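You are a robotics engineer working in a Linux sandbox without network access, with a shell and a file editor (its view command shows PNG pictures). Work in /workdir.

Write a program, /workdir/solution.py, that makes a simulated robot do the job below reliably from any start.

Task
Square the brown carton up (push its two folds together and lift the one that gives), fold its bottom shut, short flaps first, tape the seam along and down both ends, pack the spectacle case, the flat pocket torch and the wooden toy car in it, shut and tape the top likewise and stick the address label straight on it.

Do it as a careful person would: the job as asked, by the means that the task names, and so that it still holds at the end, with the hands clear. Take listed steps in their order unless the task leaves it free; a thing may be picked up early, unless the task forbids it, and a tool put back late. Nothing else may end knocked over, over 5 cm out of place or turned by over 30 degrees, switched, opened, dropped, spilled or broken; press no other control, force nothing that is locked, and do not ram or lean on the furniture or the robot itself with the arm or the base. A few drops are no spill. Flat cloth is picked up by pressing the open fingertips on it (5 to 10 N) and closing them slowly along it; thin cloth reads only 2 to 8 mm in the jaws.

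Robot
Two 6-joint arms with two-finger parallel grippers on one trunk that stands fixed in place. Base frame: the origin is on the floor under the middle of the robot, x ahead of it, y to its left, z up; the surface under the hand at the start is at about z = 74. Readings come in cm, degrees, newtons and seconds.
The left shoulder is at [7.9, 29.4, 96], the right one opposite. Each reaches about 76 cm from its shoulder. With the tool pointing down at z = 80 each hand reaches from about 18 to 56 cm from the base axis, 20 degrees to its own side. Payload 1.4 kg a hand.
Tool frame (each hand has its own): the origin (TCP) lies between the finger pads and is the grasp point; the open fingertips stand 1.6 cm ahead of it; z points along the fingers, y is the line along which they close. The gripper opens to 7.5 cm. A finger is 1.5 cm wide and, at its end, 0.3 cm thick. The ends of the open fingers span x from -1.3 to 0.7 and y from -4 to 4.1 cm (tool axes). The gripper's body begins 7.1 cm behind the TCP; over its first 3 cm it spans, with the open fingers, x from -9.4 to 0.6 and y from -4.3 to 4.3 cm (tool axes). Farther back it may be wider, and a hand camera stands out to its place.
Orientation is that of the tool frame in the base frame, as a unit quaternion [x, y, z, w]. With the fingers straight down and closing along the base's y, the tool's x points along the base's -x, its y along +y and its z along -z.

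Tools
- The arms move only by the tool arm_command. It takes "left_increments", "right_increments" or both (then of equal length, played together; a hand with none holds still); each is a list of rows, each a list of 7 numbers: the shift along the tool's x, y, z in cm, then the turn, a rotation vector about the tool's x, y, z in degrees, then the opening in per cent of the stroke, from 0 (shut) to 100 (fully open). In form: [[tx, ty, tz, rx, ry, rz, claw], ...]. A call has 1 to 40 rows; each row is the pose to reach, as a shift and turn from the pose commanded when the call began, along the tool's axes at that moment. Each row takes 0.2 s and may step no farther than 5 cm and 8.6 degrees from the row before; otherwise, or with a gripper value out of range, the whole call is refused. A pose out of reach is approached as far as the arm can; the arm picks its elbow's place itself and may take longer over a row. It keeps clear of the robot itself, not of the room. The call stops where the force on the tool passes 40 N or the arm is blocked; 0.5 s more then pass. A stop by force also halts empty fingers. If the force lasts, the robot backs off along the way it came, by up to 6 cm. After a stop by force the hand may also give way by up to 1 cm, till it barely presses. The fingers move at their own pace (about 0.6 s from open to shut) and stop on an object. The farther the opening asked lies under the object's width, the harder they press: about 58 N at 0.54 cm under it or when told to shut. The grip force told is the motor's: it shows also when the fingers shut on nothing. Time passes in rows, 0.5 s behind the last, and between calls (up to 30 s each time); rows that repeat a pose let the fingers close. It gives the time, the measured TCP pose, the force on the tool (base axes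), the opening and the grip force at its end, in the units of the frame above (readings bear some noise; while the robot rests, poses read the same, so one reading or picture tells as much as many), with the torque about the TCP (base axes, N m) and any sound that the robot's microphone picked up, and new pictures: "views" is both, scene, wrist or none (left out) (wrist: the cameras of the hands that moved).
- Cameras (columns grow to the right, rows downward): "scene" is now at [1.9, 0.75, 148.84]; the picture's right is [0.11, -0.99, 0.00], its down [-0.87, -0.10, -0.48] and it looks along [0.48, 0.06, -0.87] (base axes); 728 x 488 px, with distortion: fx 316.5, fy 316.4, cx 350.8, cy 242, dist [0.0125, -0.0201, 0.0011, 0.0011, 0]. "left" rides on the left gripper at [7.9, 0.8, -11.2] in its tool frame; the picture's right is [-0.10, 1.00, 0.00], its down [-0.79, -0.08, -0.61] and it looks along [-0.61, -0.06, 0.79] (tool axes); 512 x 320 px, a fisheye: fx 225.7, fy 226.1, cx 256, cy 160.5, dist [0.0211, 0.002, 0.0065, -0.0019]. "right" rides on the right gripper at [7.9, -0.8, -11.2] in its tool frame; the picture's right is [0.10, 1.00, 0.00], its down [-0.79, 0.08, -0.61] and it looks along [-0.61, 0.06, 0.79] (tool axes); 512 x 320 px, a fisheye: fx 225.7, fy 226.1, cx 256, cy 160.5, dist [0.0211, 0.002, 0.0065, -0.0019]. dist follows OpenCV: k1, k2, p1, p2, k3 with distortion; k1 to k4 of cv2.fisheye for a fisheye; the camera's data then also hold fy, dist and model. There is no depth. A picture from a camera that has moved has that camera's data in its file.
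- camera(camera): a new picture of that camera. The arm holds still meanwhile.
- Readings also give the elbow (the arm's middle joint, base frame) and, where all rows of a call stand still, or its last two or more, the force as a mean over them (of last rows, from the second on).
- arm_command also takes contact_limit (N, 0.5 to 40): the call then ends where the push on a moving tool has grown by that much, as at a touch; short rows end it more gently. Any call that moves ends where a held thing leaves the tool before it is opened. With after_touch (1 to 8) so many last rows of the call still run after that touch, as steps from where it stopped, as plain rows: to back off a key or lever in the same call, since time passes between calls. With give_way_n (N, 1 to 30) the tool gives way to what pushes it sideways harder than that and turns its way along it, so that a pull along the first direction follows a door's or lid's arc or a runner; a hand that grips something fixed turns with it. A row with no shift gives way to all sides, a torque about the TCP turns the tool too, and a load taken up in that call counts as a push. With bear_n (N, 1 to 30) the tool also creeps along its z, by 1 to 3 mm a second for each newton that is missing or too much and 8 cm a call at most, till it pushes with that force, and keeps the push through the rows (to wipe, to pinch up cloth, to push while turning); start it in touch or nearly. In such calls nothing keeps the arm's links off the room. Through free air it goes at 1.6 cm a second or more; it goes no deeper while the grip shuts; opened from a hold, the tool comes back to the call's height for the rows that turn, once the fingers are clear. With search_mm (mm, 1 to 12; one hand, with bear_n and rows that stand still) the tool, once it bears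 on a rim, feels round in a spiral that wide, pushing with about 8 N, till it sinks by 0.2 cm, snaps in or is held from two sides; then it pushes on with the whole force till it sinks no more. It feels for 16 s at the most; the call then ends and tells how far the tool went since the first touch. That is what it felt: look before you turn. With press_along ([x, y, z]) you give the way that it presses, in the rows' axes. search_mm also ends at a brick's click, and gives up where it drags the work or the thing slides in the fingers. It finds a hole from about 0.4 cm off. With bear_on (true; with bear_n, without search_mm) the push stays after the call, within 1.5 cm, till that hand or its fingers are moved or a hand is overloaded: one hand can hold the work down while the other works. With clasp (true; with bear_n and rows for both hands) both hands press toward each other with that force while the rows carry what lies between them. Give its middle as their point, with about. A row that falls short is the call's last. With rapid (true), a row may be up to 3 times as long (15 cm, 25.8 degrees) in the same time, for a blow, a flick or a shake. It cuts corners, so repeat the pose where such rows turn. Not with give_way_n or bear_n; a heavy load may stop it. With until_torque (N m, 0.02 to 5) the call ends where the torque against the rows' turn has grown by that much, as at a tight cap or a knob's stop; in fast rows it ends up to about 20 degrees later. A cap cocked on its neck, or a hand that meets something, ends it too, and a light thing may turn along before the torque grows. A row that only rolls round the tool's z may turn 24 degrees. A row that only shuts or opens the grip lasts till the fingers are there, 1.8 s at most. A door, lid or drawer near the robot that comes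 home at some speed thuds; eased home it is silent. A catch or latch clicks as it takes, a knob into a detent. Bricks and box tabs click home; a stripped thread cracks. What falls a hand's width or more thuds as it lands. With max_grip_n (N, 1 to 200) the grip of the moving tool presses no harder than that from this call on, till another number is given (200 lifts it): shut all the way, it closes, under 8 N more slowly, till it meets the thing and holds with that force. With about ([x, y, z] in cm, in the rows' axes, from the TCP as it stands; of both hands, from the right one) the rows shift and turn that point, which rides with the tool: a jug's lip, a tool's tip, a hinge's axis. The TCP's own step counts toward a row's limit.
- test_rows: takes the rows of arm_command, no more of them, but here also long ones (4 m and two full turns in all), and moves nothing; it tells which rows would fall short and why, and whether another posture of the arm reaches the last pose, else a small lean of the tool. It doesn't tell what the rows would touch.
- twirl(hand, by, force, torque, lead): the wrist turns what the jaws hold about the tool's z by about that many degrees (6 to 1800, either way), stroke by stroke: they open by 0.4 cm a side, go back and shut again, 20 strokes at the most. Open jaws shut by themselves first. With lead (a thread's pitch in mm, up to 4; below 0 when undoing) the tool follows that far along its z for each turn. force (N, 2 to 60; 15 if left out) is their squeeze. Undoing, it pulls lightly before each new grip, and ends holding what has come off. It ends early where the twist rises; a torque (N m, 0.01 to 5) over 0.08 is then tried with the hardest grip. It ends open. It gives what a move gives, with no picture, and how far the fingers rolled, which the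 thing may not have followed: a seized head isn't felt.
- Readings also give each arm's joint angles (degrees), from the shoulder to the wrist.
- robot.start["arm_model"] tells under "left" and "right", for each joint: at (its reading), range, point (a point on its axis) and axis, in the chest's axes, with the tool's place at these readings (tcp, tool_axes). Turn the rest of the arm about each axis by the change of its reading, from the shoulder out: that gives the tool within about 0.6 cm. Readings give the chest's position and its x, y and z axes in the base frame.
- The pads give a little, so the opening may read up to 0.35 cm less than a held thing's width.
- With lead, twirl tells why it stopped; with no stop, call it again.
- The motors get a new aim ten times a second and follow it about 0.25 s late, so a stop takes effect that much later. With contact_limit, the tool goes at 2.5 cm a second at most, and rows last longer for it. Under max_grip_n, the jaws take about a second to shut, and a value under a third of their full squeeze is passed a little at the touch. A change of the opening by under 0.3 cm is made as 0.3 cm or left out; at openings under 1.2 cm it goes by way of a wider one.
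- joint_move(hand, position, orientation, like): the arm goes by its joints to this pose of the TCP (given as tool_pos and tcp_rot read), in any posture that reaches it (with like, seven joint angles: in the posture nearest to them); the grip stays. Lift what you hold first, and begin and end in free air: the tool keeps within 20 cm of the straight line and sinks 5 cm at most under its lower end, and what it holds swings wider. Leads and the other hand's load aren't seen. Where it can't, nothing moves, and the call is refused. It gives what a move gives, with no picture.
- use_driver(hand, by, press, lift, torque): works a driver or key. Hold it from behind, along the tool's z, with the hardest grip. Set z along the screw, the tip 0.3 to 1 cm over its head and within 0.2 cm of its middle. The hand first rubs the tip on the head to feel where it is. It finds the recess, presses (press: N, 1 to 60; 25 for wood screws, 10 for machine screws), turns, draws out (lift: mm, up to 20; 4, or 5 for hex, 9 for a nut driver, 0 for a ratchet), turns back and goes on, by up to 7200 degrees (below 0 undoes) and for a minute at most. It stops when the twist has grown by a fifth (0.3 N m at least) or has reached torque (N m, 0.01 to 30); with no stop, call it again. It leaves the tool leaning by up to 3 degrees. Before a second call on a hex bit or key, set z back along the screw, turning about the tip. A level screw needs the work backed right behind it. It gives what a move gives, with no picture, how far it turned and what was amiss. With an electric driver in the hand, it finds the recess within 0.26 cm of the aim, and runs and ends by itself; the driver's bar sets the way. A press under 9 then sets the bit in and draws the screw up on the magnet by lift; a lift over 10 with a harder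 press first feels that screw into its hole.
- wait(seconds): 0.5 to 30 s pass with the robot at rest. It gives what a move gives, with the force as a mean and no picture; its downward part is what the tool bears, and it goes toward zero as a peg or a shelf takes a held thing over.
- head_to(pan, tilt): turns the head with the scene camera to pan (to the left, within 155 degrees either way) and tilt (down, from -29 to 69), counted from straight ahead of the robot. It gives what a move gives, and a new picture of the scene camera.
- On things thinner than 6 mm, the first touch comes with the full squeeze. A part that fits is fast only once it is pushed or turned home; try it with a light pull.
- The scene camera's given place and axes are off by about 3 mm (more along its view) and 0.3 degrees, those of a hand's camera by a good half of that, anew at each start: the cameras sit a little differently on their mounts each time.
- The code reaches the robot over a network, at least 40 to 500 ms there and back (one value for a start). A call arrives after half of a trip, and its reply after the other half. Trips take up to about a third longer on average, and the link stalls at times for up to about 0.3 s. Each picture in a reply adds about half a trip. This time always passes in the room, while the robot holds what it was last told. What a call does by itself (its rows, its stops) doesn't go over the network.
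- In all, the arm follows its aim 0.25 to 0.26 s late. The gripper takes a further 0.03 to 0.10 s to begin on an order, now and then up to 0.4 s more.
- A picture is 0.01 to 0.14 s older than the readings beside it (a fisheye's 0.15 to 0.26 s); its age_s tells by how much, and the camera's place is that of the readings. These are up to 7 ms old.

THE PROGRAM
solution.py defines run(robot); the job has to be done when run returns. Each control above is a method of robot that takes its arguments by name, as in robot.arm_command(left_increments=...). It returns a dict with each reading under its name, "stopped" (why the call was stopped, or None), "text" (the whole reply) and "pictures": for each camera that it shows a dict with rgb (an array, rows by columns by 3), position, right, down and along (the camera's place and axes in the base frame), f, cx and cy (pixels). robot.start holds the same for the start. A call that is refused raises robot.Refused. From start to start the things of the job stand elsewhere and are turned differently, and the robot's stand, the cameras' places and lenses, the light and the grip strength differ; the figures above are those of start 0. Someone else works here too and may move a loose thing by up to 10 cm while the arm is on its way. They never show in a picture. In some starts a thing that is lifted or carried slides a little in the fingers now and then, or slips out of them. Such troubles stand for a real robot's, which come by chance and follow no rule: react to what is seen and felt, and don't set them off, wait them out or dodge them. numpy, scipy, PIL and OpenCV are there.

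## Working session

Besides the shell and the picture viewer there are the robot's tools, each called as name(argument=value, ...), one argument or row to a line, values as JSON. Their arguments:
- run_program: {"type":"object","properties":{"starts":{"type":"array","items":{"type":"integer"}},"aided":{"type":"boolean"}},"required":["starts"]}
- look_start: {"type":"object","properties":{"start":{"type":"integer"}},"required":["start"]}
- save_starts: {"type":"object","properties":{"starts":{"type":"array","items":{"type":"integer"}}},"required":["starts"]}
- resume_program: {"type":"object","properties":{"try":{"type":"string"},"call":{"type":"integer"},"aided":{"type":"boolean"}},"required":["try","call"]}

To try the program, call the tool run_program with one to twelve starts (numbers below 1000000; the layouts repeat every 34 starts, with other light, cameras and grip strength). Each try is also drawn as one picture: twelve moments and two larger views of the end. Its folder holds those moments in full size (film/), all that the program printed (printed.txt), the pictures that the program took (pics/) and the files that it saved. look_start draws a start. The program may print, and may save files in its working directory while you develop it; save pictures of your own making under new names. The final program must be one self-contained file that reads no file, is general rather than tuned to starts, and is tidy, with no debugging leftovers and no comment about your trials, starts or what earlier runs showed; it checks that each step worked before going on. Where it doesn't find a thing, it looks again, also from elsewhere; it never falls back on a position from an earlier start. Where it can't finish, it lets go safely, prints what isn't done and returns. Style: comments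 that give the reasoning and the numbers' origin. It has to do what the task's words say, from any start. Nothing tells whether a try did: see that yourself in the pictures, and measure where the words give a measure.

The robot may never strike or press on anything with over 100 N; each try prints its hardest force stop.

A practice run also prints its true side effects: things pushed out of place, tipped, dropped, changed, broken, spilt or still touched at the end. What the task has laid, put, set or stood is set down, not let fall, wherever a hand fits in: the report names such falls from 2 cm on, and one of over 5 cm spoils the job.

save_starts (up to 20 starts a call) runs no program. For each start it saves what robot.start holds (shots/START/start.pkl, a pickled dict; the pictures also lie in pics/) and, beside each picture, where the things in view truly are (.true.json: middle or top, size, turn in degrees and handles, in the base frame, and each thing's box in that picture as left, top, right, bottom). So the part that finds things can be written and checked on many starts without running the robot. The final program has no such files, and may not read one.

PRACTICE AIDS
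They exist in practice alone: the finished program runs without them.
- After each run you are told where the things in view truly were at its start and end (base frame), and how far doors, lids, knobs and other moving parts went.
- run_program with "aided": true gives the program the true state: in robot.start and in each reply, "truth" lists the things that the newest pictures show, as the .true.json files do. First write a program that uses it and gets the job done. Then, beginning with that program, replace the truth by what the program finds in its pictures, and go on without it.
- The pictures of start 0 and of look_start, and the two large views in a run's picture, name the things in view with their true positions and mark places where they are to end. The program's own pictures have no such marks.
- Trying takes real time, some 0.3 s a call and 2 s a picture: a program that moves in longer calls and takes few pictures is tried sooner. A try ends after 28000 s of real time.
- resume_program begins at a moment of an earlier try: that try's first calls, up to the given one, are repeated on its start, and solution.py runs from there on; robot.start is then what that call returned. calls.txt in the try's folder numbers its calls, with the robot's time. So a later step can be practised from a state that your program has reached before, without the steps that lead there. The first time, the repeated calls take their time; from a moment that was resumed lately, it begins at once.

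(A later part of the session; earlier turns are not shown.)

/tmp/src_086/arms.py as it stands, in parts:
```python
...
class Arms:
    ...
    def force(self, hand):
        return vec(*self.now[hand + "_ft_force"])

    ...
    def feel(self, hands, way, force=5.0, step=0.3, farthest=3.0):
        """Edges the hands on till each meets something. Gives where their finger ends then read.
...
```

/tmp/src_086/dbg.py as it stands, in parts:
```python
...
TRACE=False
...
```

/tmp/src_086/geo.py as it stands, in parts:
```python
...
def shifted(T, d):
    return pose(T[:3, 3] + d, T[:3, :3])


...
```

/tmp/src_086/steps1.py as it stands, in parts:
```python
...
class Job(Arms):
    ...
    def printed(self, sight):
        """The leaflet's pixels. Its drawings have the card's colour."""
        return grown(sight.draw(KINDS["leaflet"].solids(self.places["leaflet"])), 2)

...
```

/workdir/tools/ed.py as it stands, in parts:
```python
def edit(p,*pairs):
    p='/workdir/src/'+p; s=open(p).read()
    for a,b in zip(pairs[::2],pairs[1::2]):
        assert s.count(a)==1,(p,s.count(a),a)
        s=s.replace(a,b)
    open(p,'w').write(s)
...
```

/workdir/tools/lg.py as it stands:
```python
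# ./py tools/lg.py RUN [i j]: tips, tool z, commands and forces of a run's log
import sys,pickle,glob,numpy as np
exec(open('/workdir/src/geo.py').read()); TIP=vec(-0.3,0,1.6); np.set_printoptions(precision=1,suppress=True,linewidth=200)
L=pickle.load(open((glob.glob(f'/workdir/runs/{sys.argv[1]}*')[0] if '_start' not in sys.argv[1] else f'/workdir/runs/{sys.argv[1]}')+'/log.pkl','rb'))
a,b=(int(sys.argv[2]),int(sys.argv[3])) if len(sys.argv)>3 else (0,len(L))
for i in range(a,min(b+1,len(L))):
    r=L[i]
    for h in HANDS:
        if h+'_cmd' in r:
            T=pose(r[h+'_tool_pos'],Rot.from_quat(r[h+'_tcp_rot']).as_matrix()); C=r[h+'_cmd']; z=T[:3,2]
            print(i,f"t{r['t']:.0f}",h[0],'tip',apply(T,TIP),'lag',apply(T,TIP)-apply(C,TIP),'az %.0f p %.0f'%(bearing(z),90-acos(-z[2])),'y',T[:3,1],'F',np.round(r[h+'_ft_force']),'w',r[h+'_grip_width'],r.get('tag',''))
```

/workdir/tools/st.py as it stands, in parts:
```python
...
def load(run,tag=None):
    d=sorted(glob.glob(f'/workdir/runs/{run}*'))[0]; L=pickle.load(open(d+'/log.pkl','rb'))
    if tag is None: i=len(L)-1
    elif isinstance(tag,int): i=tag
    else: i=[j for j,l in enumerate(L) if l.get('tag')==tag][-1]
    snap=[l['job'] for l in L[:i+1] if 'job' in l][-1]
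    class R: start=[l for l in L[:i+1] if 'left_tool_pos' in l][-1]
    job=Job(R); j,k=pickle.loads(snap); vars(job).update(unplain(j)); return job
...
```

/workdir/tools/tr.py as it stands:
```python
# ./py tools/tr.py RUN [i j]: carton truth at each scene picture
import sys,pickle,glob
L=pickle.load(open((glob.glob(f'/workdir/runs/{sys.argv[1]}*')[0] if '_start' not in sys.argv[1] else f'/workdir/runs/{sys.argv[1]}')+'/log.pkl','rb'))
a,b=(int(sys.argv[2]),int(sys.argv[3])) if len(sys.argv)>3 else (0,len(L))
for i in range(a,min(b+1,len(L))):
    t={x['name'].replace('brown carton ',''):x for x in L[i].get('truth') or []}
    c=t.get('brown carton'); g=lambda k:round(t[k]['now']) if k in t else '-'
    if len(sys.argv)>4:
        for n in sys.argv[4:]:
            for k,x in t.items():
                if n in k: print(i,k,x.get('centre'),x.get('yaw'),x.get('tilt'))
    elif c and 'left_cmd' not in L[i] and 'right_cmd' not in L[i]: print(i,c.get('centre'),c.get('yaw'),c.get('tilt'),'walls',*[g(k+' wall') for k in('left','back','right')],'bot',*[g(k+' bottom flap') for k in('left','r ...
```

```bash
cd /workdir && grep -v '^ *$' runs/086_start150/printed.txt | cut -c1-260 | sed -n '/tape_seam #6/,$p' | head -30; ./py tools/lg.py 086_start150 678 697; cat src/steps6.py
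```

```text
== tape_seam #670 t1472 cpu54
== slide_to #671 t1472 cpu54
   feeder 2.1 True
   heard 694 thud, thud, thud, thud
#694 t1499 l [71.1 22.7 82.7] e [ 8.3 -2.   0.4] 175 F [ 485.   62. -138.] w 7.5 stopped in row 2 (left hand): the force on the tool passed its limit at 211625 N (the read the left forearm leant on something, up to 279027 N | hardest press of base, trunk or ar
Trouble: a move was stopped in row 2 (left hand): the force on the tool passed its limit at 211625 N (the readings are from after the stop) (forearm on the robot's body); the commanded pose is now the measured one
   at #694  ['stick_label:3039', 'lay_label:3013', 'take_label:2999']
#695 t1500 l [72.6 24.7 86.9] e [ 5.3 -1.9  3.3] 12 F [332.  46. -74.] w 1.0 stopped in row 1 (left hand): the arm was blocked (forearm on something outside); the comm left hand out of reach, approached as far as the arm can: row 1 (row 1: joint 3, 4 at its en
#696 t1502 l [77.  27.4 86.5] e [ 67.7 -26.4 -17.4] 104 F [71. -1. 18.] w 1.0 stopped in row 1 (left hand): the arm was blocked (forearm on something outside); the comm the left forearm leant on something, up to 125 N | hardest press of base, trunk or arm so f
Trouble: a move was stopped in row 1 (left hand): the arm was blocked (forearm on something outside); the commanded pose is now the measured one
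   at #696  ['free_hands:3116', 'park:1103', 'travel:688']
#697 t1505 l [78.2 31.9 84.2] e [ 6.2  2.4 -3. ] 25 F [-338.  -42.  188.] w 1.0 stopped in row 1 (left hand): the force on the tool passed its limit at 70 N (the readings the left forearm leant on something, up to 65 N | hardest press of base, trunk or arm so 
#698 t1508 l [78.2 31.8 83.2] e [ 68.9 -22.  -20.6] 106 F [-376.  -40.  218.] w 1.0 stopped in row 1 (left hand): the arm was blocked (forearm on something outside); the comm the left forearm leant on something, up to 61 N | hardest press of base, trunk or arm
Trouble: a move was stopped in row 1 (left hand): the arm was blocked (forearm on something outside); the commanded pose is now the measured one
   at #698  ['free_hands:3116', 'park:1103', 'travel:688']
#699 t1509 l [78.3 31.7 83.5] e [ 5.5 -0.3 -0.4] 12 F [-350.  -34.  206.] w 1.0 stopped in row 1 (left hand): the arm was blocked (forearm on something outside); the comm the left forearm leant on something, up to 57 N | hardest press of base, trunk or arm so 
#700 t1511 l [78.2 32.  83.5] e [ 68.8 -21.8 -20.3] 106 F [-396.  -48.  229.] w 1.0 stopped in row 1 (left hand): the arm was blocked (forearm on something outside); the comm the left forearm leant on something, up to 57 N | hardest press of base, trunk or arm
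Trouble: a move was stopped in row 1 (left hand): the arm was blocked (forearm on something outside); the commanded pose is now the measured one
   at #700  ['free_hands:3116', 'park:1103', 'travel:688']
#701 t1513 l [78.1 31.9 82.9] e [ 5.3 -0.2 -1. ] 1 F [-442.  -56.  244.] w 1.0 stopped in row 1 (left hand): the arm was blocked (forearm on something outside); the comm the left forearm leant on something, up to 55 N | hardest press of base, trunk or arm so f
#702 t1516 l [78.2 31.8 83.4] e [ 68.8 -22.  -20.5] 106 F [-409.  -46.  237.] w 1.0 stopped in row 1 (left hand): the force on the tool passed its limit at 40 N (the readings the left forearm leant on something, up to 57 N | hardest press of base, trunk or arm
Trouble: a move was stopped in row 1 (left hand): the force on the tool passed its limit at 40 N (the readings are from after the stop); the commanded pose is now the measured one
   at #702  ['free_hands:3116', 'park:1103', 'travel:688']
#703 t1518 l [78.  31.7 83.6] e [ 5.2 -0.3 -0.2] 0 F [-512.  -60.  272.] w 1.0 stopped in row 1 (left hand): the arm was blocked (forearm on something outside); the comm the left forearm leant on something, up to 58 N | hardest press of base, trunk or arm so f
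#704 t1522 l [78.1 31.8 83.4] e [ 68.8 -22.  -20.5] 106 F [-410.  -50.  235.] w 1.0 stopped in row 1 (left hand): the arm was blocked (forearm on something outside); the comm the left forearm leant on something, up to 58 N | hardest press of base, trunk or arm
Trouble: a move was stopped in row 1 (left hand): the arm was blocked (forearm on something outside); the commanded pose is now the measured one
   at #704  ['free_hands:3116', 'park:1103', 'travel:688']
#705 t1523 l [78.2 31.8 83.8] e [ 5.4 -0.2  0.1] 0 F [-408.  -50.  226.] w 1.0 stopped in row 1 (left hand): the arm was blocked (forearm on something outside); the comm left hand out of reach, approached as far as the arm can: row 1 (row 1: joint 2, 3 at its 
#706 t1526 l [78.2 31.8 83.5] e [ 68.8 -22.  -20.4] 106 F [-422.  -51.  239.] w 1.0 stopped in row 1 (left hand): the arm was blocked (forearm on something outside); the comm left hand out of reach, approached as far as the arm can: row 1 (row 1: joint 2, 3 at
Trouble: a move was stopped in row 1 (left hand): the arm was blocked (forearm on something outside); the commanded pose is now the measured one
678 t1484 l tip [63.3 24.4 82.4] lag [ 0.  -0.1  0.3] az 16 p 9 y [0.2 0.1 1. ] F [-1.  0.  2.] w 7.5 
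679 t1484 l tip [63.6 24.5 82.4] lag [-0.  -0.1  0.3] az 16 p 9 y [0.2 0.1 1. ] F [-1. -1.  2.] w 7.5 
680 t1485 l tip [63.9 24.6 82.4] lag [ 0.  -0.1  0.3] az 16 p 9 y [0.2 0.1 1. ] F [-2.  1.  0.] w 7.5 
681 t1486 l tip [64.2 24.8 82.4] lag [0.  0.  0.3] az 16 p 9 y [0.2 0.1 1. ] F [-2.  0.  1.] w 7.5 
682 t1487 l tip [64.6 24.8 82.4] lag [ 0.1 -0.   0.3] az 16 p 9 y [0.2 0.1 1. ] F [-2.  0.  1.] w 7.5 
683 t1488 l tip [64.9 24.9 82.4] lag [ 0.1 -0.1  0.3] az 16 p 9 y [0.2 0.1 1. ] F [-2.  0.  2.] w 7.5 
684 t1488 l tip [65.1 25.  82.4] lag [ 0.1 -0.1  0.3] az 16 p 9 y [0.2 0.1 1. ] F [-1.  0.  1.] w 7.5 
685 t1489 l tip [65.3 25.  82.3] lag [ 0.  -0.1  0.2] az 16 p 9 y [0.2 0.1 1. ] F [-2.  0.  1.] w 7.5 
686 t1490 l tip [65.6 25.1 82.2] lag [ 0.  -0.1  0.1] az 15 p 9 y [0.2 0.1 1. ] F [-1.  1.  1.] w 7.5 
687 t1491 l tip [66.  25.2 82.3] lag [ 0.  -0.   0.2] az 16 p 9 y [0.2 0.1 1. ] F [-2.  0.  1.] w 7.5 
688 t1492 l tip [66.2 25.4 82.3] lag [0.  0.  0.2] az 16 p 9 y [0.2 0.1 1. ] F [-1.  0.  1.] w 7.5 
689 t1492 l tip [66.5 25.4 82.4] lag [ 0.  -0.   0.3] az 16 p 9 y [0.2 0.1 1. ] F [-3.  0.  1.] w 7.5 
690 t1493 l tip [66.8 25.5 82.3] lag [-0.  -0.   0.2] az 16 p 9 y [0.2 0.1 1. ] F [-7. -1.  2.] w 7.49 
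691 t1494 l tip [65.2 24.9 81.7] lag [ 0.2 -0.1 -0.4] az 15 p 10 y [0.2 0.  1. ] F [ 1. -0. -1.] w 7.5 
692 t1496 l tip [65.  25.  81.7] lag [ 0.  -0.  -0.4] az 16 p 10 y [0.2 0.  1. ] F [-1. -0. -0.] w 0.17 
693 t1498 l tip [65.1 24.9 81.9] lag [ 0.2 -0.1 -0.2] az 16 p 10 y [0.2 0.1 1. ] F [ 1. -0. -0.] w 0.95 
694 t1499 l tip [72.4 21.7 82.9] lag [ 8.  -3.1  0.8] az -46 p -7 y [ 0.  -0.2 -1. ] F [ 485.   62. -138.] w 7.5 
695 t1500 l tip [74.  23.9 87.3] lag [ 5.4 -1.7  3.6] az -39 p -15 y [ 0.2 -0.2 -1. ] F [332.  46. -74.] w 1.0 
696 t1502 l tip [78.6 27.  86.7] lag [ 69.2 -27.4 -15.6] az -23 p -11 y [ 0.1 -0.3 -0.9] F [71. -1. 18.] w 1.0 
697 t1505 l tip [79.8 32.1 84.5] lag [ 6.2  2.9 -2.6] az -2 p -14 y [ 0.2 -0.4 -0.9] F [-338.  -42.  188.] w 1.0 


# ---------------------------------------------------------------- the label
LABEL_HELD = vec(-4.3, 0, 0)  # the finger ends 1 cm short of the feeder's lip
LABEL_ASIDE = 3.3  # from the seam, so that the label lies on one flap as on the leaflet


def label_grip(flip, slant, pitch=0):
    """The jaws over and under the end of the label that juts out."""
    return tip_at(LABEL_HELD, rot(Y, pitch) @ frame(heading(slant), y=flip * Z))


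def label_place(carton):
    return carton.T @ pose([0, LABEL_ASIDE, HEIGHT / 2 + CARD])


def laying(place, flip, slant, pitch):
    """The hand comes down till the label, drooping head first, has slid out flat. The lower finger stays clear of the top."""
    return [shifted(place @ label_grip(flip, slant, pitch), up * Z) for up in (10, 4, 1.0)]


def label_plan(job, carton):
    """At the feeder the forearm is low, so it has to keep well clear of the carton."""
    label, place = job.places["label"], label_place(carton)

    def way(flip, slant, taking, pitch):
        T = label @ label_grip(flip, slant, taking)
        return [shifted(T, -4 * label[:3, 0]), shifted(T, 0.6 * Z), shifted(T, 7 * Z + label[:3, 0]), *laying(place, flip, slant, pitch)]

    around = job.blocks["label"][:1] + [Block(carton.T, vec(LENGTH, WIDTH, HEIGHT) + 4)]
    return job.choose("left", way, [(1, -1), (0, -15, 15, -30, 30), (0, 10, 20, 30), (20, 26, 32)], opening=[OPEN] * 2 + [0] * 4,
                      cost=lambda flip, slant, taking, pitch: 0.03 * (abs(slant) + taking + pitch - 20), enough=2.0,
                      skip=["label", "carton"], work=[around] * 3 + [carton.blocks()] * 3)


def labelling_place(job):
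    """The nearest place for the carton that leaves the left hand room at the feeder."""
    best = (label_plan(job, job.carton).score + 0.5, job.carton.T)
    moves = itertools.product((-8, -6, -4, 0, 4), (-17, -14, -10, -6, 0, 6), (0, -13, -25))
    for x, y, yaw in sorted(moves, key=lambda move: np.linalg.norm(move * vec(1, 1, 0.5)))[1:]:
        carton = job.carton.moved(vec(x, y, 0), yaw)
        free = min(room(filled(carton.hull()), job.others("carton")), job.inside_edge(corners(carton.hull()[0])) + 4)
        if best[0] < 0 and free > 1.5:
            score = label_plan(job, carton).score
            if score > best[0] and slide_plan(job, carton).score > -1.5:
                best = (score, carton.T)
    return best[1]


def see_label(job, place):
    """Where the label lies on the carton, from its white part between the head and the end that may still be held up."""
    sight = job.look()
    white = ~grown(~grown(sight.mask("grey") & (sight.light > 0.1), 2), 2)
    score = np.where(white, 1.0, np.where(sight.mask("card", "tape"), -1.0, 0.0))
    flat = sight.draw([prism(place @ pose(5 * X), oblong(14, 18), 0, 0)]) > 0

    def solids(x, y, yaw):
        return [prism(place @ pose([x, y, 0], rot(Z, yaw)) @ pose(-0.9 * X), oblong(LABEL[0] - 1.8, LABEL[1]), 0, 0)]

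    (x, y, yaw), share, against = sight.fit(score * flat, solids, [(0, y, 0) for y in (-2, 0, 2)], (1.5, 1.5, 8))
    if TRACE or KEEP.get("label"): print("   label %.1f %.1f %.1f" % (x, y, yaw), round(share, 2), round(against, 2), true_label(job))
    return place @ pose([x, y, 0], rot(Z, yaw)) if share > 0.25 and against < 0.1 else None


def feel_feeder(job, T, forward):
    """The label juts out by only 2.4 cm, and eye and hand together may be as far off. So the lower finger feels for the
    feeder's front, under the lip. Gives the pose with the finger ends 0.4 cm short of that lip, which is 0.8 cm deep."""
    T = job.ahead("left", T)
    gone = 1.8 + OPEN / 2 * abs(T[:3, 1] @ forward) - 0.75 * abs(T[:3, 0] @ forward)
    job.move("left", shifted(T, (gone - 2.3) * forward), step=1)
    tip, force = job.tip("left"), job.force("left")
    farther = (job.feel(["left"], forward, 6, farthest=4.6)["left"] - tip) @ forward - 2.3
    met = (force - job.force("left")) @ forward >= 6
    if TRACE: print("   feeder %.1f" % farther, met)
    return shifted(T, (farther + 0.6 if met else 0.6) * forward)


@again_if_missed
def take_label(job):
    """Peels the label off its feeder."""
    job.search("label")
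    slide_to(job, labelling_place(job), 1.5, 10)
    job.park("right")
    label, plan = job.places["label"], feasible(label_plan(job, job.carton), "reach the label")
    job.opening["left"] = OPEN
    job.travel("left", plan.way[0])
    if job.find("label", job.look()) and differ(job.places["label"], label, 1.2, 6):
        raise Missed("the label has moved")
    job.settle({"left": plan.way[0]}, turn=True)
    grip = feel_feeder(job, plan.way[1], label[:3, 0])
    for back in np.arange(0, 2.5, 0.6):
        job.move("left", shifted(grip, -back * label[:3, 0]), step=0.7, hold=1)
        job.jaws("left", 0)
        if job.width("left") < 0.15:
            job.label_grip = plan.choice[0], plan.choice[1], plan.choice[3]
            return job.move("left", shifted(job.aim["left"], (plan.way[2] - plan.way[1])[:3, 3]), step=0.8)
        # They have the lip between them. Opened wide, they would pull the sticky label down.
        job.jaws("left", job.width("left") + 0.8)
    job.move("left", shifted(grip, -6 * label[:3, 0]), step=0.7)
    raise Failed("cannot get hold of the label")


def lay_label(job):
    """Holds the label flat on the carton, where it slides freely till it is pressed, and puts it straight by sight."""
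    if not job.label_grip or job.find("label", job.look()):
        take_label(job)
    flip, slant, pitch = job.label_grip
    job.load["left"] = Block(inv(label_grip(flip, slant)) @ pose([1, 0, -1.5]), (9, LABEL[1], 3)).balls()
    job.travel("left", laying(label_place(job.carton), flip, slant, pitch)[0], 0.75)
    job.load["left"] = job.load["left"][:0]
    place = aim = label_place(see_again(job))
    for _ in range(3):
        over, near, low = laying(aim, flip, slant, pitch)
        job.move("left", job.ahead("left", near), step=1.5, turn=4)
        job.move("left", job.ahead("left", low), step=0.7)
        seen = see_label(job, place)
        if seen is None:
            job.move("left", over)
            raise Failed("the label does not show on the carton")
        if not differ(seen, place, 1.2, 2.5):
            break
        job.move("left", job.ahead("left", near), step=1)
        aim = place @ inv(seen) @ aim
    else:
        job.move("left", job.ahead("left", laying(aim, flip, slant, pitch)[2]), step=0.7, turn=3)


def stick_label(job):
    """The right hand presses the label's head on before the left one lets go, and then all of it, from head to tail.
    It dabs, since rubbing drags the carton along, and the left hand steadies the carton by the near flap."""
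    if not job.label_laid:
        lay_label(job)
    carton, place = job.carton, label_place(job.carton)
    bounds = [apply(place, [x, y, 0]) for x, y in ((3.5, 0), (5, 2.5), (5, -2.5), (-5, -2.5), (-5, 2.5))]
    dabs = [apply(place, [x, y, 0]) for i, x in enumerate(np.linspace(5.2, -5.2, 17)) for y in [(0,), (2.5, -2.5)][i % 2]]
    corner = apply(carton.T, [-7.5, -4.5, HEIGHT / 2 + CARD])
    pin = feasible(job.choose("left", lambda pitch, swing: come_down(pointing(corner, pitch, bearing(carton.seam) + swing)),
                              [(25, 35, 45), (-15, 0, 15, 30)], cost=lambda pitch, swing: 0.03 * abs(pitch - 35) + 0.02 * abs(swing),
                              opening=0, skip=["carton"], work=[carton.blocks()] * 2, enough=2.0), "hold the carton").way

    def way(*slope):
        return [pointing(p, *slope) for p in [bounds[0] + 5 * Z, *bounds]]

    mates = [job.body("left")] * 2 + job.shapes("left", pin[1:], 0) * (len(bounds) - 1)
    plan = feasible(job.choose("right", way, [(80, 70, 60, 50), range(-60, 101, 20), (0, 90, -90, 180)], opening=0, skip=["carton"],
                               cost=lambda pitch, azimuth, roll: 0.02 * (80 - pitch), enough=2.5, mates=mates,
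                               work=[carton.blocks()] * len(mates)), "press the label on")
    job.opening["right"] = 0
    job.travel("right", plan.way[0])
    job.move("right", job.ahead("right", shifted(plan.way[1], 1.5 * Z)), step=1)
    job.feel(["right"], -Z, 4, 0.25)
    if job.label_grip:
        job.label_grip, job.label_laid = None, True
        job.jaws("left", 1.2)
        job.move("left", *[shifted(job.aim["left"], -back * place[:3, 0] + up * Z) for back, up in ((4, 0.4), (7, 5))], step=1)
    job.opening["left"] = 0
    job.travel("left", pin[0])
    job.press("left", pin[1], -18 * Z)
    pressed = shifted(job.aim["right"], -bounds[0])
    job.move("right", shifted(job.aim["right"], 1.2 * Z))
    job.move("right", *[shifted(pressed, p + up * Z) for p in dabs for up in (1.2, 1.2, 0.4, -0.3, -0.3, 1.2)])
    job.move("right", shifted(job.aim["right"], 5 * Z))
    job.move("left", pin[0], step=1.2)
    job.park(*HANDS)
    place = label_place(see_again(job))
    seen = see_label(job, place)
    if seen is None or differ(seen, place, 3, 5):
        raise Failed("the label is not straight on the carton")
```

View /workdir/runs/086_start150/film.png

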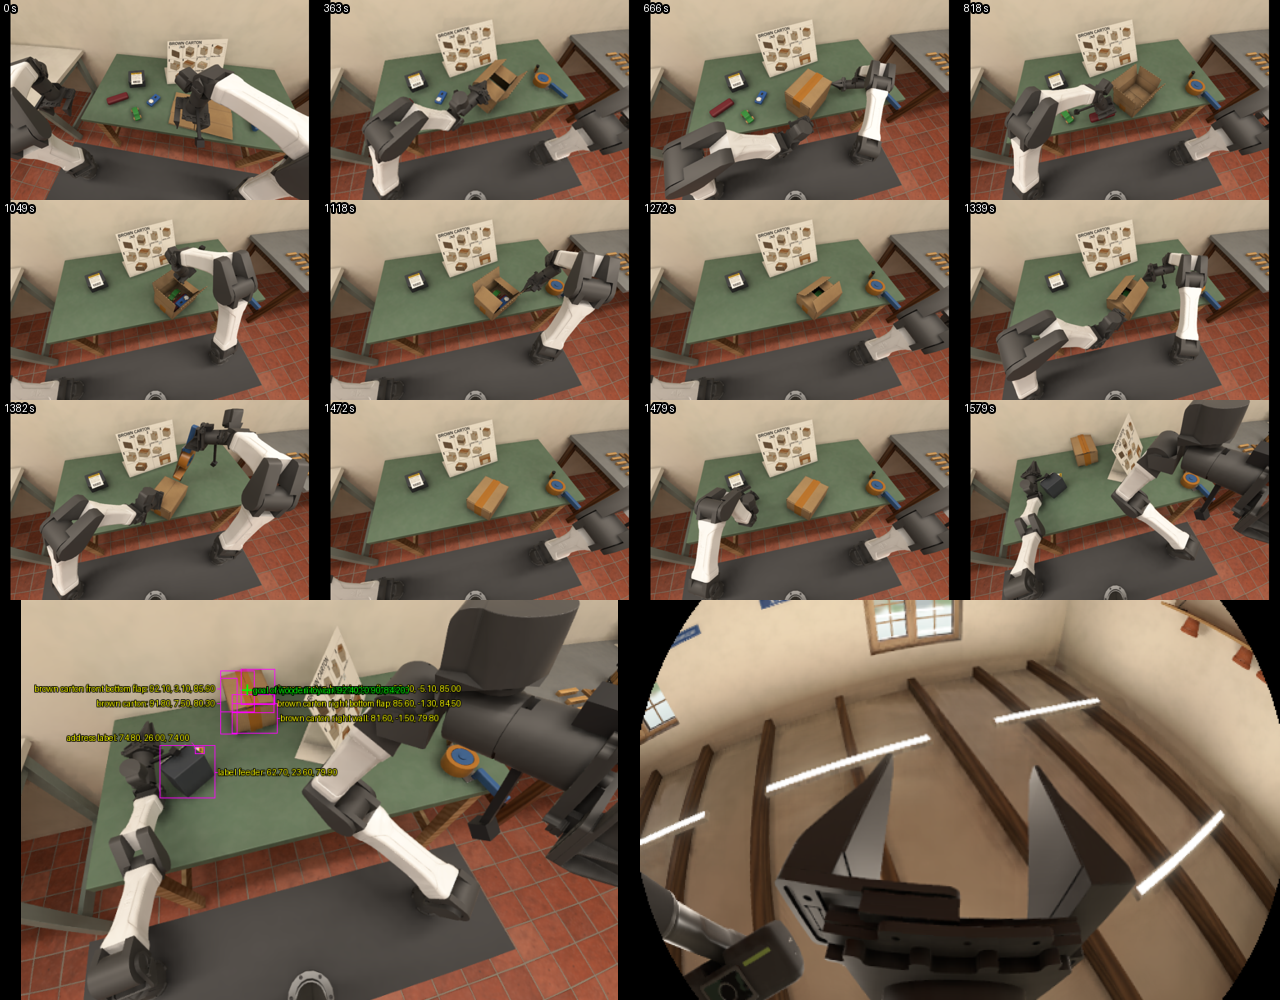

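```bash
cd /workdir && cat > /tmp/t4.py <<'E'
import pickle,glob,re,numpy as np
for d in sorted(glob.glob('/workdir/runs/08[1-6]_start*')):
    try: L=pickle.load(open(d+'/log.pkl','rb'))
    except: continue
    t=[i for i,l in enumerate(L) if l.get('tag')=='take_label']
    s=[i for i,l in enumerate(L) if l.get('tag')=='tape_seam']
    if len(s)<2: continue
    e=t[0] if t else s[-1]+26
    ws=[(i,l['left_grip_width'],l['left_finger_force']) for i,l in enumerate(L) if s[-1]<i<=e and 'left_grip_width' in l and l['left_grip_width']<3 and i>e-8]
    fe=re.findall(r'feeder [-\d.]+ \w+',open(d+'/printed.txt').read())
    print(d[-12:],fe,[(w) for i,w,f in ws])
E
./py /tmp/t4.py; ./py - <<'E'
import pickle
L=pickle.load(open('/workdir/runs/086_start150/log.pkl','rb'))
for i in (692,693,694): print(i,[l for l in L[i]['text'].split('\n') if not l.startswith(('right_','chest','head'))])
E
```

```text
/081_start55 [] [0.04, 0.04]
/081_start56 [] [0.67, 0.96, 0.96, 0.67, 0.99, 0.99, 0.06, 0.06]
/081_start57 [] [0.03, 0.03]
/081_start58 [] [0.32, 1.01, 1.01, 0.03, 0.03]
/081_start59 [] [0.02, 0.02]
/081_start60 [] [0.04, 0.04]
/081_start61 [] [0.03, 0.03]
/081_start62 [] [0.03, 0.03]
/081_start63 [] [0.03, 0.03]
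/082_start64 [] [0.03, 0.03]
/082_start65 [] [0.0, 0.0]
/082_start67 [] [0.45, 1.06, 1.06, 0.36, 0.9, 0.92, 0.03, 0.03]
/082_start75 [] [0.29, 0.99, 0.99, 0.03, 0.03]
083_start100 [] [0.0, 0.0]
083_start102 [] [0.02, 0.02]
083_start104 [] [0.67, 0.9, 0.92, 0.5, 0.98, 0.98, 0.03, 0.03]
083_start105 [] [0.0, 0.0]
083_start108 [] [0.03, 0.03]
083_start113 [] [0.01, 0.01]
083_start114 [] [0.0, 0.0, 0.0, 0.0, 0.0]
083_start115 [] [0.0, 0.0]
083_start124 [] [0.03, 0.03]
084_start137 ['feeder -0.4 True'] [0.03, 0.03]
084_start146 ['feeder -0.9 True'] [0.03, 0.03]
084_start151 ['feeder 0.3 True'] [0.03, 0.03]
084_start153 ['feeder 0.2 True'] [0.03, 0.03]
086_start140 ['feeder 0.1 True'] [0.51, 1.31, 1.31, 0.03, 0.03]
086_start150 ['feeder 2.1 True'] [0.17, 0.95, 1.0, 1.0]
086_start152 ['feeder -0.5 False'] [0.65, 1.46, 1.46, 0.52, 1.33, 1.33, 0.04, 0.04]
086_start168 ['feeder 1.4 True'] [0.01, 0.01]
086_start188 ['feeder 0.1 True'] [0.03, 0.03]
086_start189 ['feeder 1.0 True'] [0.02, 0.02]
086_start194 ['feeder -0.7 True'] [0.03, 0.03]
086_start199 ['feeder 0.5 True'] [0.03, 0.03]
692 ['t: 1496.2', 'left_tool_pos: [63.39, 24.83, 82.02]', 'left_tcp_rot: [0.463, 0.611, 0.512, 0.388]', 'left_ft_force: [-0.8, -0.2, -0.4]', 'left_mean force: [-0.11, 0.09, -0.6]', 'left_wrist_torque: [0.01, 0.02, 0.03]', 'left_grip_width: 0.17', 'left_finger_force: 58.0', 'left_joint angles: [17.9, 62.0, 0.0, 102.2, -62.0, 123.0, -83.3]', 'left_elbow: [30.11, 22.19, 108.41]', "left joints allow a turn about the tool's z of: [30.0, -200.0]"]
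693 ['t: 1497.6', 'left_tool_pos: [63.51, 24.75, 82.16]', 'left_tcp_rot: [0.461, 0.611, 0.512, 0.39]', 'left_ft_force: [0.8, -0.5, -0.4]', 'left_mean force: [0.34, -0.13, -1.23]', 'left_wrist_torque: [0.0, 0.02, 0.0]', 'left_grip_width: 0.95', 'left_finger_force: 0.0', 'left_joint angles: [18.0, 61.9, 0.0, 102.0, -62.0, 123.0, -83.3]', 'left_elbow: [30.11, 22.19, 108.41]', "left joints allow a turn about the tool's z of: [30.0, -200.0]"]
694 ['t: 1499.3', 'left_tool_pos: [71.07, 22.66, 82.74]', 'left_tcp_rot: [0.284, -0.596, 0.712, -0.24]', 'left_ft_force: [485.4, 62.3, -138.5]', 'left_wrist_torque: [0.08, 0.02, 0.01]', 'left_grip_width: 7.5', 'left_finger_force: 0.0', 'left_joint angles: [-7.5, 117.5, 0.0, -1.6, -38.1, 37.2, 106.7]', 'left_elbow: [31.21, 33.31, 83.81]', "left joints allow a turn about the tool's z of: [0.0, 0.0]", 'the left forearm leant on something, up to 279027 N', 'heard: thud, thud, thud, thud', 'hardest press of base, trunk or arm so far: 43475 N', 'stops so far: 1, the hardest at 211625 N', "stopped in row 2 (left hand): the force on the tool passed its limit at 211625 N (the readings are from after the stop) (forearm on the robot's body); the commanded pose is now the measured one"]
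```

```bash
cd /workdir && python3 - <<'E'
exec(open('/workdir/tools/ed.py').read())
edit('steps6.py','''    feeder's front, under the lip. Gives the pose with the finger ends 0.4 cm short of that lip, which is 0.8 cm deep."""''',
'''    feeder's front, under the lip. Gives the pose with the finger ends 0.8 cm short of that lip, which is as deep."""''',
'''    farther = (job.feel(["left"], forward, 6, farthest=4.6)["left"] - tip) @ forward - 2.3
    met = (force - job.force("left")) @ forward >= 6
    if TRACE: print("   feeder %.1f" % farther, met)
    return shifted(T, (farther + 0.6 if met else 0.6) * forward)
''','''    farther = (job.feel(["left"], forward, 6, farthest=5.2)["left"] - tip) @ forward - 2.3
    met = farther < 2 or (force - job.force("left")) @ forward >= 6
    if TRACE: print("   feeder %.1f" % farther, met)
    return shifted(T, (farther * met + 0.2) * forward)
''')
E
grep -v '^ *$' runs/086_start144/printed.txt | cut -c1-250 | sed -n '1,200p' | grep -v "^   seen\|== slide_to" | sed -n '1,100p'
```

```text
== survey #3 t8 cpu1
== moved flat pocket torch #18 t42 cpu8
== square_up #56 t103 cpu9
== stand_up #67 t132 cpu10
   carton not seen
Trouble: lost sight of the carton
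   at #79  ['form_carton:3089', 'set_square:2127', 'take_long_flap:1973', 'grasp_flap:1846', 'arrive:1840', 'still_there:1816', 'see_again:1810']
== take_stock #85 t168 cpu15
== stand_up #85 t168 cpu15
  plan -0.2 take a long flap (8, -45, -1) l work7/ball19@4=0.1
== set_square #117 t238 cpu19
== moved tape gun #133 t263 cpu20
== bend_short_flap #143 t291 cpu20
== iron_short_flap #150 t316 cpu21
== bend_short_flap #161 t346 cpu22
== iron_short_flap #168 t373 cpu23
== spread_near_flap #186 t411 cpu25
  plan -0.8 hold the short flaps (0, 20, 3) r work10/ball30@3=-0.4
== hold_short_flaps #191 t428 cpu25
== bend_long_flap #202 t468 cpu26
   clasp 1.6 lacking 3.3 nearer 0.0 give 0.21
   clasp 1.6 lacking -0.5 nearer 0.7 give 0.21
   ironed (-3, 50) -0.1 [ 1. -4. 13.]
== iron_long_flaps #234 t554 cpu29
== bend_long_flap #249 t604 cpu31
   ironed (5, 35) 0.6 [-1. -1. 19.]
== iron_long_flaps #264 t632 cpu32
== shut_end #264 t632 cpu32
   clasp 1.6 lacking 8.3 nearer 0.0 give 0.11
   clasp 1.6 lacking 0.0 nearer 0.7 give 0.11
   ahead 291 [53.1 53.1 -1.9  2.  -3.2 -2.  -0.6] 0.90 0.00
== hover #291 t688 cpu35
   over the top -0.2
   dark 14 108 jut 0 167
   gape 0.06
== press_long_flaps #297 t696 cpu35
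   centre 1.7 0.80 0.5 0.09
   wall 304 4.5 0 True
   centre -0.7 0.71 0.6 0.05
   heard 320 snap, rip, rip
  plan -3.6 hold the carton for the tape (7, 20, -110, -45) l reach@0=-0.5
   taping: found no way to hold the carton for the tape
   heard 324 snap
   ahead 343 [88.8 88.3 -2.2  1.9 -4.  -1.4 -0.1] 0.96 0.02
== hover #343 t788 cpu39
   over the top -0.1
== press_long_flaps #346 t796 cpu39
   centre 1.6 0.73 0.1 0.06
   wall 353 4.5 0 False
   wall 356 6 0 True
   centre -1.0 0.65 -0.2 0.03
  plan -0.3 hold the carton for the tape (7, 42, -100, -90) l mate@4=0.2
  !! margin 373 left -3.9 [-32.  69. -76.  75. -44. -31.] shift_hold
#373 t847 l [44.6 -9.9 98.9] e [-0.4 -0.3  2.4] 5 F [ 2.  3. 10.] w 0.0  left hand out of reach, approached as far as the arm can: row 11 (row 11: the arm can't take that pose from this posture; short by 0.6 cm an
  !! margin 374 left -3.9 [-32.  69. -76.  75. -44. -31.] shift_hold
#374 t848 l [ 44.5 -10.7 100.4] e [ 0.9 -3.  -0.2] 31 F [ 2.  6. 21.] w 0.0  left hand out of reach, approached as far as the arm can: row 1 (row 1: the arm can't take that pose from this posture; short by 1.2 cm and 
   taping: the left hand has met something on its way
#375 t850 r [ 44.7 -19.7 115.2] e [-2.1  1.5 -5.1] 4 F [ 1. -1.  3.] w 2.17 stopped in row 3 (left hand): the force on the tool passed its limit at 40 N (the readings stopped in row 3 (left hand): the force on the tool passed its limit at 40 N (the r
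Trouble: a move was stopped in row 3 (left hand): the force on the tool passed its limit at 40 N (the readings are from after the stop); the commanded pose is now the measured one
   at #375  ['tape_seam:2667', 'tape_once:2653']
  !! margin 377 left -8.3 [-31.  68. -76.  82. -55. -34.] park
#377 t852 l [41.7 -9.8 95.2] e [-0.5  0.1 -5.6] 3 F [ 4. -1.  0.] w 0.0 stopped in row 2 (left hand): the force on the tool passed its limit at 40 N (the readings left hand out of reach, approached as far as the arm can: row 2 (row 2: the arm can't t
Trouble: a move was stopped in row 2 (left hand): the force on the tool passed its limit at 40 N (the readings are from after the stop); the commanded pose is now the measured one
   at #377  ['free_hands:3116', 'park:1101']
   heard 379 snap, thud, thud
   carton not seen
Trouble: lost sight of the carton
   at #393  ['take_stock:3131', 'see_again:1810']
   carton not seen
Trouble: lost sight of the carton
   at #399  ['take_stock:3131', 'see_again:1810']
   carton not seen
Trouble: lost sight of the carton
   at #405  ['take_stock:3131', 'see_again:1810']
== moved tape gun #418 t936 cpu47
== return_gun #419 t936 cpu47
Not done: tape the bottom; turn the carton over; pack the goods; fold the top shut; tape the top; stick the label on
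== done #419 t936 cpu47
```

View /workdir/runs/086_start144/film.png

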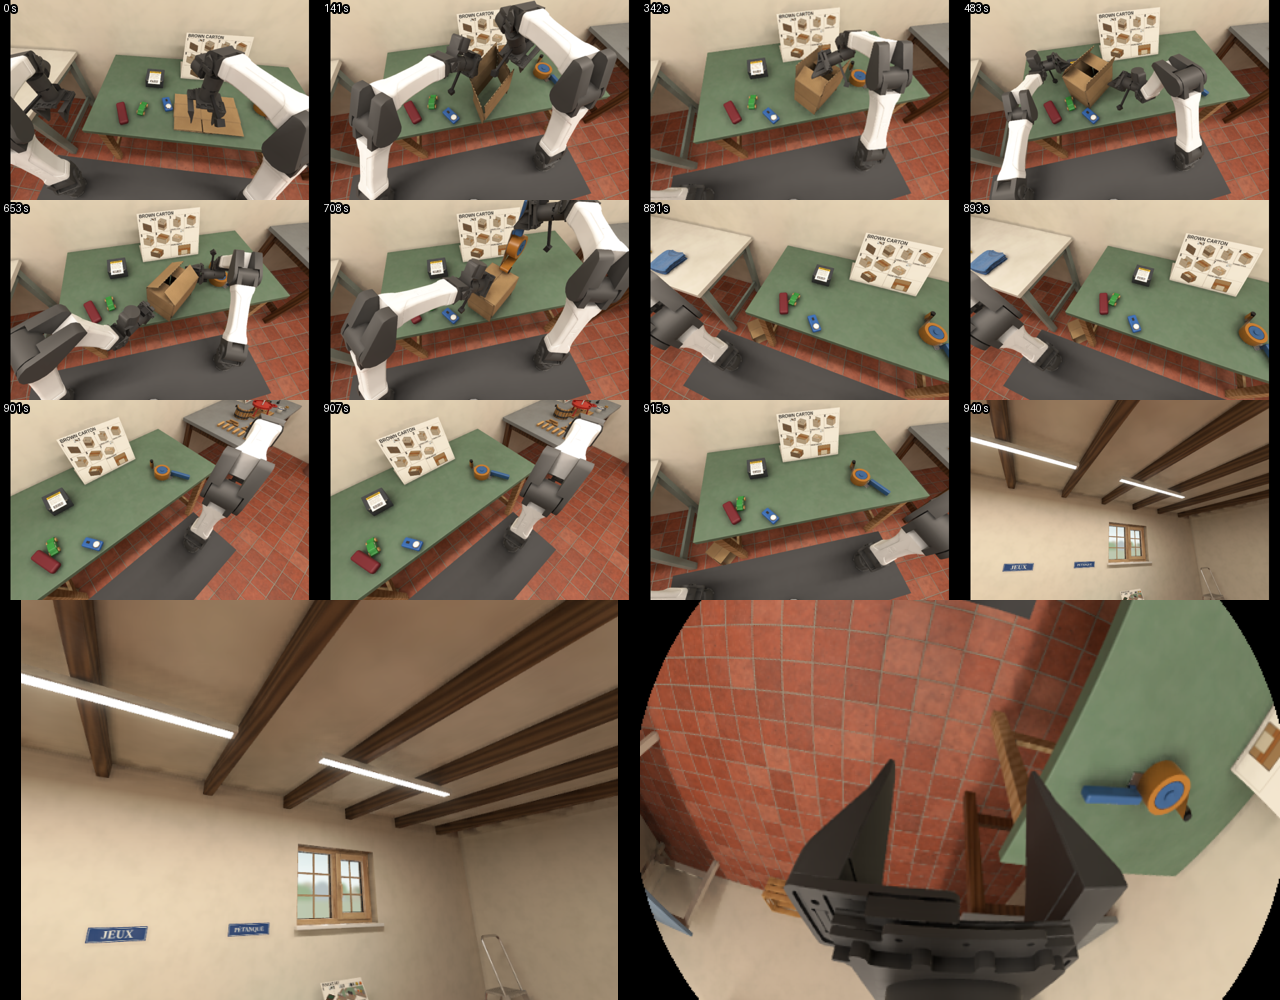

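```bash
cd /workdir && ./py tools/lg.py 086_start144 190 203;  ./py tools/tr.py 086_start144 180 236; grep -n "seen" runs/086_start144/printed.txt | sed -n '14,40p' | cut -c1-150; ./py tools/lg.py 086_start144 340 347; ./py tools/lg.py 086_start144 369 381; ./py tools/tr.py 086_start144 285 381
```

```text
190 t424 r tip [ 46.3 -27.7 102.8] lag [-0.2 -0.2 -0.2] az -31 p 50 y [-0.8 -0.5 -0.3] F [-1. -2. -1.] w 0.0 
191 t428 r tip [ 47.3 -29.4  91.6] lag [ 0.9 -0.3  1.1] az -32 p 50 y [-0.8 -0.5 -0.3] F [2. 0. 8.] w 0.0 hold_short_flaps
192 t431 l tip [ 46.1 -15.   98.4] lag [ 0.2 -0.   1.7] az -54 p -4 y [0.7 0.5 0.5] F [0. 0. 7.] w 0.27 
193 t433 r tip [ 46.3 -27.6 102.7] lag [-0.2 -0.1 -0.3] az -31 p 50 y [-0.8 -0.5 -0.3] F [ 1. -0.  0.] w 0.0 
194 t440 r tip [  9.2 -54.5 102.1] lag [-0.2 -0.1 -0.3] az -83 p 80 y [ 1.   0.1 -0. ] F [-0. -1.  1.] w 0.0 
195 t443 l tip [ 44.5 -15.9  96.4] lag [0.2 0.  3.2] az -55 p -8 y [0.3 0.3 0.9] F [-1.  4. 11.] w 0.3 
197 t456 l tip [ 45.8 -15.1  98.2] lag [0.2 0.  1.9] az -54 p -5 y [0.6 0.5 0.6] F [ 2. -1.  1.] w 0.27 
198 t457 l tip [ 45.7 -15.1  97.2] lag [0.1 0.  0.8] az -54 p -3 y [0.6 0.5 0.6] F [ 0. -1.  2.] w 3.46 
199 t459 l tip [ 42.6 -10.8  96.9] lag [ 0.1 -0.1  0.7] az -55 p 9 y [0.7 0.4 0.6] F [ 1. -2.  0.] w 3.46 
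200 t466 l tip [  9.6  54.7 102.3] lag [ 0.2  0.4 -0. ] az 81 p 80 y [-1.   0.1 -0. ] F [0. 1. 0.] w 3.46 
203 t476 l tip [68.1  9.1 87.4] lag [0.1 0.2 0.3] az -80 p 0 y [1.  0.2 0. ] F [-5.  1.  1.] w 0.0 
180 [39.5, -27.5, 87.3] -55.0 90 walls 88 92 88 bot 52 74 2 -1 top - -1 8 1 
187 [40.2, -26.0, 87.1] -57.0 90 walls 87 93 87 bot 52 74 -17 -1 top -1 - 6 1 
189 [40.6, -27.4, 87.1] -54.0 90 walls 87 93 87 bot 52 74 -17 -1 top -1 - 8 -1 
196 [40.0, -27.9, 87.3] -55.0 90 walls 88 92 88 bot 87 92 -17 66 top -1 - 11 0 
201 [51.2, -4.5, 87.1] -47.0 90 walls - - - bot - - - - top - - - - 
202 [51.2, -4.5, 87.1] -47.0 90 walls - - - bot - - - - top - - - - bend_long_flap
205 [51.2, -4.5, 87.1] -47.0 90 walls - 92 88 bot 82 88 -17 34 top - -1 8 2 
208 [51.2, -4.5, 87.1] -47.0 90 walls 88 92 88 bot 82 88 - 34 top 1 -1 8 2 
212 [40.5, -28.0, 87.5] -54.0 90 walls 88 92 88 bot 82 88 - 34 top 1 -1 10 0 
215 [40.3, -27.9, 87.1] -54.0 90 walls 88 92 88 bot 82 88 -17 34 top 1 -1 - 0 slide_to
217 [40.3, -27.9, 87.1] -54.0 90 walls 88 92 88 bot 82 88 -17 34 top 1 - 9 0 
220 [40.3, -27.9, 87.1] -54.0 90 walls 88 92 88 bot 82 88 -17 34 top 1 - 9 0 
232 [41.0, -27.3, 87.1] -54.0 90 walls 88 92 88 bot 90 95 -17 90 top 1 - 7 7 
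234 [40.6, -27.7, 87.1] -54.0 90 walls 88 92 88 bot 85 89 -17 52 top 1 - 9 2 slide_to
23:   seen [ 46.9 -22.8  87. ] -55 89 moved [-0.1  0. ] err [ 0.6  0.1 -0. ] -1 true shear [88.3] tilt 90
26:   seen [ 46.7 -22.8  87. ] -55 89 moved [-0.1  0. ] err [ 0.5  0.2 -0. ] -1 true shear [88.3] tilt 90
28:   seen [ 46.9 -23.4  87. ] -52 86 moved [ 0.1 -0.5] err [ 0.6  0.3 -0. ] -1 true shear [85.9] tilt 90
29:   seen [ 47.  -23.3  87. ] -52 86 moved [0.1 0. ] err [ 0.7  0.3 -0. ] -1 true shear [85.9] tilt 90
31:   seen [ 47.1 -24.2  87. ] -51 90 moved [ 0.1 -0.9] err [ 0.9 -0.2 -0. ] 0 true shear [87.6] tilt 90
32:   seen [ 47.1 -24.2  87. ] -51 90 moved [ 0.1 -0. ] err [ 1.  -0.2 -0. ] 0 true shear [87.6] tilt 90
34:   seen [ 48.  -24.5  87. ] -51 87 moved [ 0.9 -0.3] err [ 0.5  0.4 -0. ] 0 true shear [87.4] tilt 90
35:   seen [ 48.  -24.5  87. ] -50 87 moved [0. 0.] err [ 0.5  0.4 -0. ] 1 true shear [87.4] tilt 90
37:   seen [ 46.8 -23.3  87. ] -49 90 moved [-1.2  1.2] err [ 1.  -0.3 -0. ] 1 true shear [87.4] tilt 90
38:   seen [ 46.8 -23.3  87. ] -51 90 moved [-0.  0.] err [ 0.8 -0.1 -0. ] -1 true shear [87.4] tilt 90
39:   seen [ 46.9 -22.9  87. ] -50 90 moved [0.1 0.4] err [ 0.7  0.2 -0.2] 0 true shear [88.3] tilt 90
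40:   seen [ 47.1 -22.8  87. ] -56 90 moved [0.1 0.1] err [ 0.8  0.2 -0.2] -1 true shear [88.5] tilt 90
42:   seen [ 47.9 -21.6  87. ] -59 90 moved [0.9 1.2] err [ 0.8  0.1 -0. ] -2 true shear [87.2] tilt 90
45:   seen [59.5  0.6 87. ] -46 90 moved [12.5 23.5] err [ 2.5 -0.6 -0. ] 1 true shear [] tilt 90
47:   seen [58.6  1.6 87. ] -51 90 moved [-0.9  1. ] err [ 1.1  1.  -0. ] -4 true shear [87.6] tilt 90
48:   seen [58.4  1.4 87. ] -48 90 moved [-0.2 -0.3] err [ 1.1  0.4 -0. ] -1 true shear [87.6] tilt 90
51:   seen [ 47.7 -23.3  87. ] -54 90 moved [ 0.7 -0.4] err [ 0.8 -0.2 -0. ] 0 true shear [87.6] tilt 90
53:   seen [ 47.7 -23.2  87. ] -54 90 moved [0.  0.1] err [ 0.8 -0.2 -0. ] 0 true shear [87.6] tilt 90
55:   seen [ 48.  -23.1  87. ] -54 90 moved [0.3 0.2] err [ 0.8 -0.2 -0. ] 0 true shear [87.6] tilt 90
58:   seen [ 47.9 -23.   87. ] -54 90 moved [-0.1  0.1] err [ 0.7 -0.1 -0. ] 0 true shear [87.6] tilt 90
59:   seen [ 49.1 -22.6  87. ] -56 90 moved [1.1 0.4] err [ 0.9 -0.3 -0. ] -1 true shear [87.6] tilt 90
60:   seen [ 48.2 -21.1  87. ] -53 90 moved [1.2 1.8] err [ 0.6  0.2 -0. ] 0 true shear [] tilt 90
63:   seen [ 48.2 -21.   87. ] -53 90 moved [-0.  0.] err [ 0.6  0.2 -0. ] 0 true shear [89.4] tilt 90
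65:   seen [ 47.9 -21.1  87. ] -53 90 moved [-0.2 -0. ] err [ 0.5  0.2 -0. ] -1 true shear [89.6] tilt 90
68:   seen [ 48.  -21.1  87. ] -52 90 moved [ 0.1 -0. ] err [ 0.6  0.1 -0. ] 0 true shear [89.6] tilt 90
71:   seen [ 45.2 -20.1  87. ] -51 90 moved [ 1.2 -0.6] err [ 0.6  0.2 -0. ] 0 true shear [89.6] tilt 90
73:   seen [ 45.1 -20.1  87. ] -51 90 moved [-0.   0.1] err [ 0.6  0.3 -0. ] 0 true shear [89.7] tilt 90
340 t786 l tip [ 40.4 -14.7 100.3] lag [-0.   0.   0.4] az -50 p 35 y [ 0.8  0.6 -0. ] F [ 1. -1.  2.] w 7.49 
342 t788 l tip [ 40.5 -14.7  99.8] lag [-0.  -0.   0.3] az -50 p 35 y [ 0.8  0.6 -0. ] F [-1. -1.  0.] w 7.49 
344 t790 l tip [ 39.4 -16.3 102. ] lag [ 0.  -0.2  0.3] az -51 p 35 y [0.8 0.6 0. ] F [-1.  2. -0.] w 7.49 
345 t794 l tip [ 39.5 -16.3  94.1] lag [ 3.1 -4.4  6.1] az -51 p 34 y [ 0.8  0.6 -0. ] F [ 0. -0. 19.] w 7.49 
346 t796 l tip [ 39.6 -16.5  94.3] lag [ 2.8 -4.   5.6] az -51 p 33 y [ 0.8  0.6 -0. ] F [ 0.  0. 17.] w 3.5 press_long_flaps
370 t838 r tip [ 51.6 -23.2 114.7] lag [ 0.3 -0.1  0.8] az 38 p 18 y [-0.6  0.8 -0.1] F [ 2. -1.  4.] w 2.17 
371 t842 r tip [ 46.4 -17.9 115.3] lag [ 0.4 -0.2  0.6] az 36 p 18 y [-0.6  0.8 -0.2] F [ 2. -1.  3.] w 2.17 
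372 t844 l tip [ 35.6 -12.   99.3] lag [-0.2 -0.2  0. ] az -51 p 33 y [ 0.8  0.6 -0. ] F [ 1. -3.  0.] w 3.5 
373 t847 l tip [ 44.7 -11.2  97.9] lag [-0.4 -0.4  2.5] az -98 p 39 y [ 0.2  0.6 -0.8] F [ 2.  3. 10.] w 0.0 
374 t848 l tip [ 44.5 -12.1  99.6] lag [ 0.5 -3.3  0.1] az -101 p 32 y [ 0.1  0.5 -0.8] F [ 2.  6. 21.] w 0.0 
375 t850 r tip [ 46.  -18.7 114.9] lag [-2.1  1.5 -5.1] az 36 p 22 y [-0.6  0.8 -0.1] F [ 1. -1.  3.] w 2.17 
376 t851 r tip [ 45.4 -18.7 117.1] lag [-0.6 -0.  -0.8] az 37 p 24 y [-0.6  0.8 -0.1] F [-2.  0. -6.] w 2.17 
377 t852 l tip [ 41.4 -11.1  94.3] lag [-0.6  0.  -5.5] az -113 p 32 y [-0.1  0.6 -0.8] F [ 4. -1.  0.] w 0.0 
378 t853 r tip [ 43.9 -19.  117.4] lag [-0.9 -0.2 -1.6] az 38 p 30 y [-0.6  0.8 -0. ] F [-2. -1. -7.] w 2.17 
379 t859 l tip [ 10.1  54.9 101.7] lag [ 0.7  0.5 -0.7] az 74 p 80 y [-1.   0.1 -0. ] F [0. 2. 1.] w 0.0 
380 t868 r tip [ 44.  -64.5  78.4] lag [-2.8 -0.6 -1.1] az 30 p 75 y [ 0.5 -0.9 -0. ] F [-1.  0. -4.] w 2.17 
381 t869 r tip [ 44.7 -64.3  75.8] lag [-2.  -0.4 -0.4] az 28 p 72 y [ 0.5 -0.9  0. ] F [-1.  0.  0.] w 2.17 
289 [38.2, -25.5, 87.1] -51.0 90 walls 90 90 - bot 88 88 52 53 top 1 - 9 0 
291 [38.2, -25.5, 87.1] -51.0 90 walls 90 90 90 bot 88 88 52 53 top 1 - - 0 hover
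295 [38.2, -25.5, 87.1] -51.0 90 walls 90 90 - bot 90 90 90 90 top 1 - 9 0 
296 [38.2, -25.5, 87.1] -51.0 90 walls 90 90 - bot 90 90 90 90 top 1 - 9 0 
297 [38.2, -25.5, 87.1] -51.0 90 walls 90 90 - bot 90 90 90 90 top 1 - 9 0 press_long_flaps
298 [38.2, -25.5, 87.1] -51.0 90 walls 90 90 - bot 90 90 90 90 top 1 - 9 0 
300 [38.2, -25.5, 87.1] -51.0 90 walls 90 90 - bot 90 90 90 90 top 1 - 9 0 
318 [38.1, -25.5, 87.0] -50.0 90 walls 90 90 - bot 90 90 90 90 top 1 - 10 -1 
330 [38.2, -25.5, 87.1] -51.0 90 walls - - - bot - - 90 - top - - - - slide_to
332 [38.2, -25.5, 87.1] -51.0 90 walls - - 90 bot - 90 90 - top - -1 9 - 
341 [38.2, -25.5, 87.1] -51.0 90 walls 90 90 90 bot 90 90 90 90 top 1 - - -1 
343 [38.2, -25.5, 87.1] -51.0 90 walls 90 90 - bot 90 90 90 90 top 1 - 9 -1 hover
347 [38.2, -25.5, 87.1] -51.0 90 walls 90 90 - bot 90 90 90 90 top 1 - 9 -1 
349 [38.2, -25.5, 87.1] -51.0 90 walls 90 90 - bot 90 90 90 90 top 1 -1 9 -1 
369 [38.1, -25.3, 87.0] -49.0 90 walls 90 90 - bot 90 - 90 90 top 1 -1 10 -1 
```

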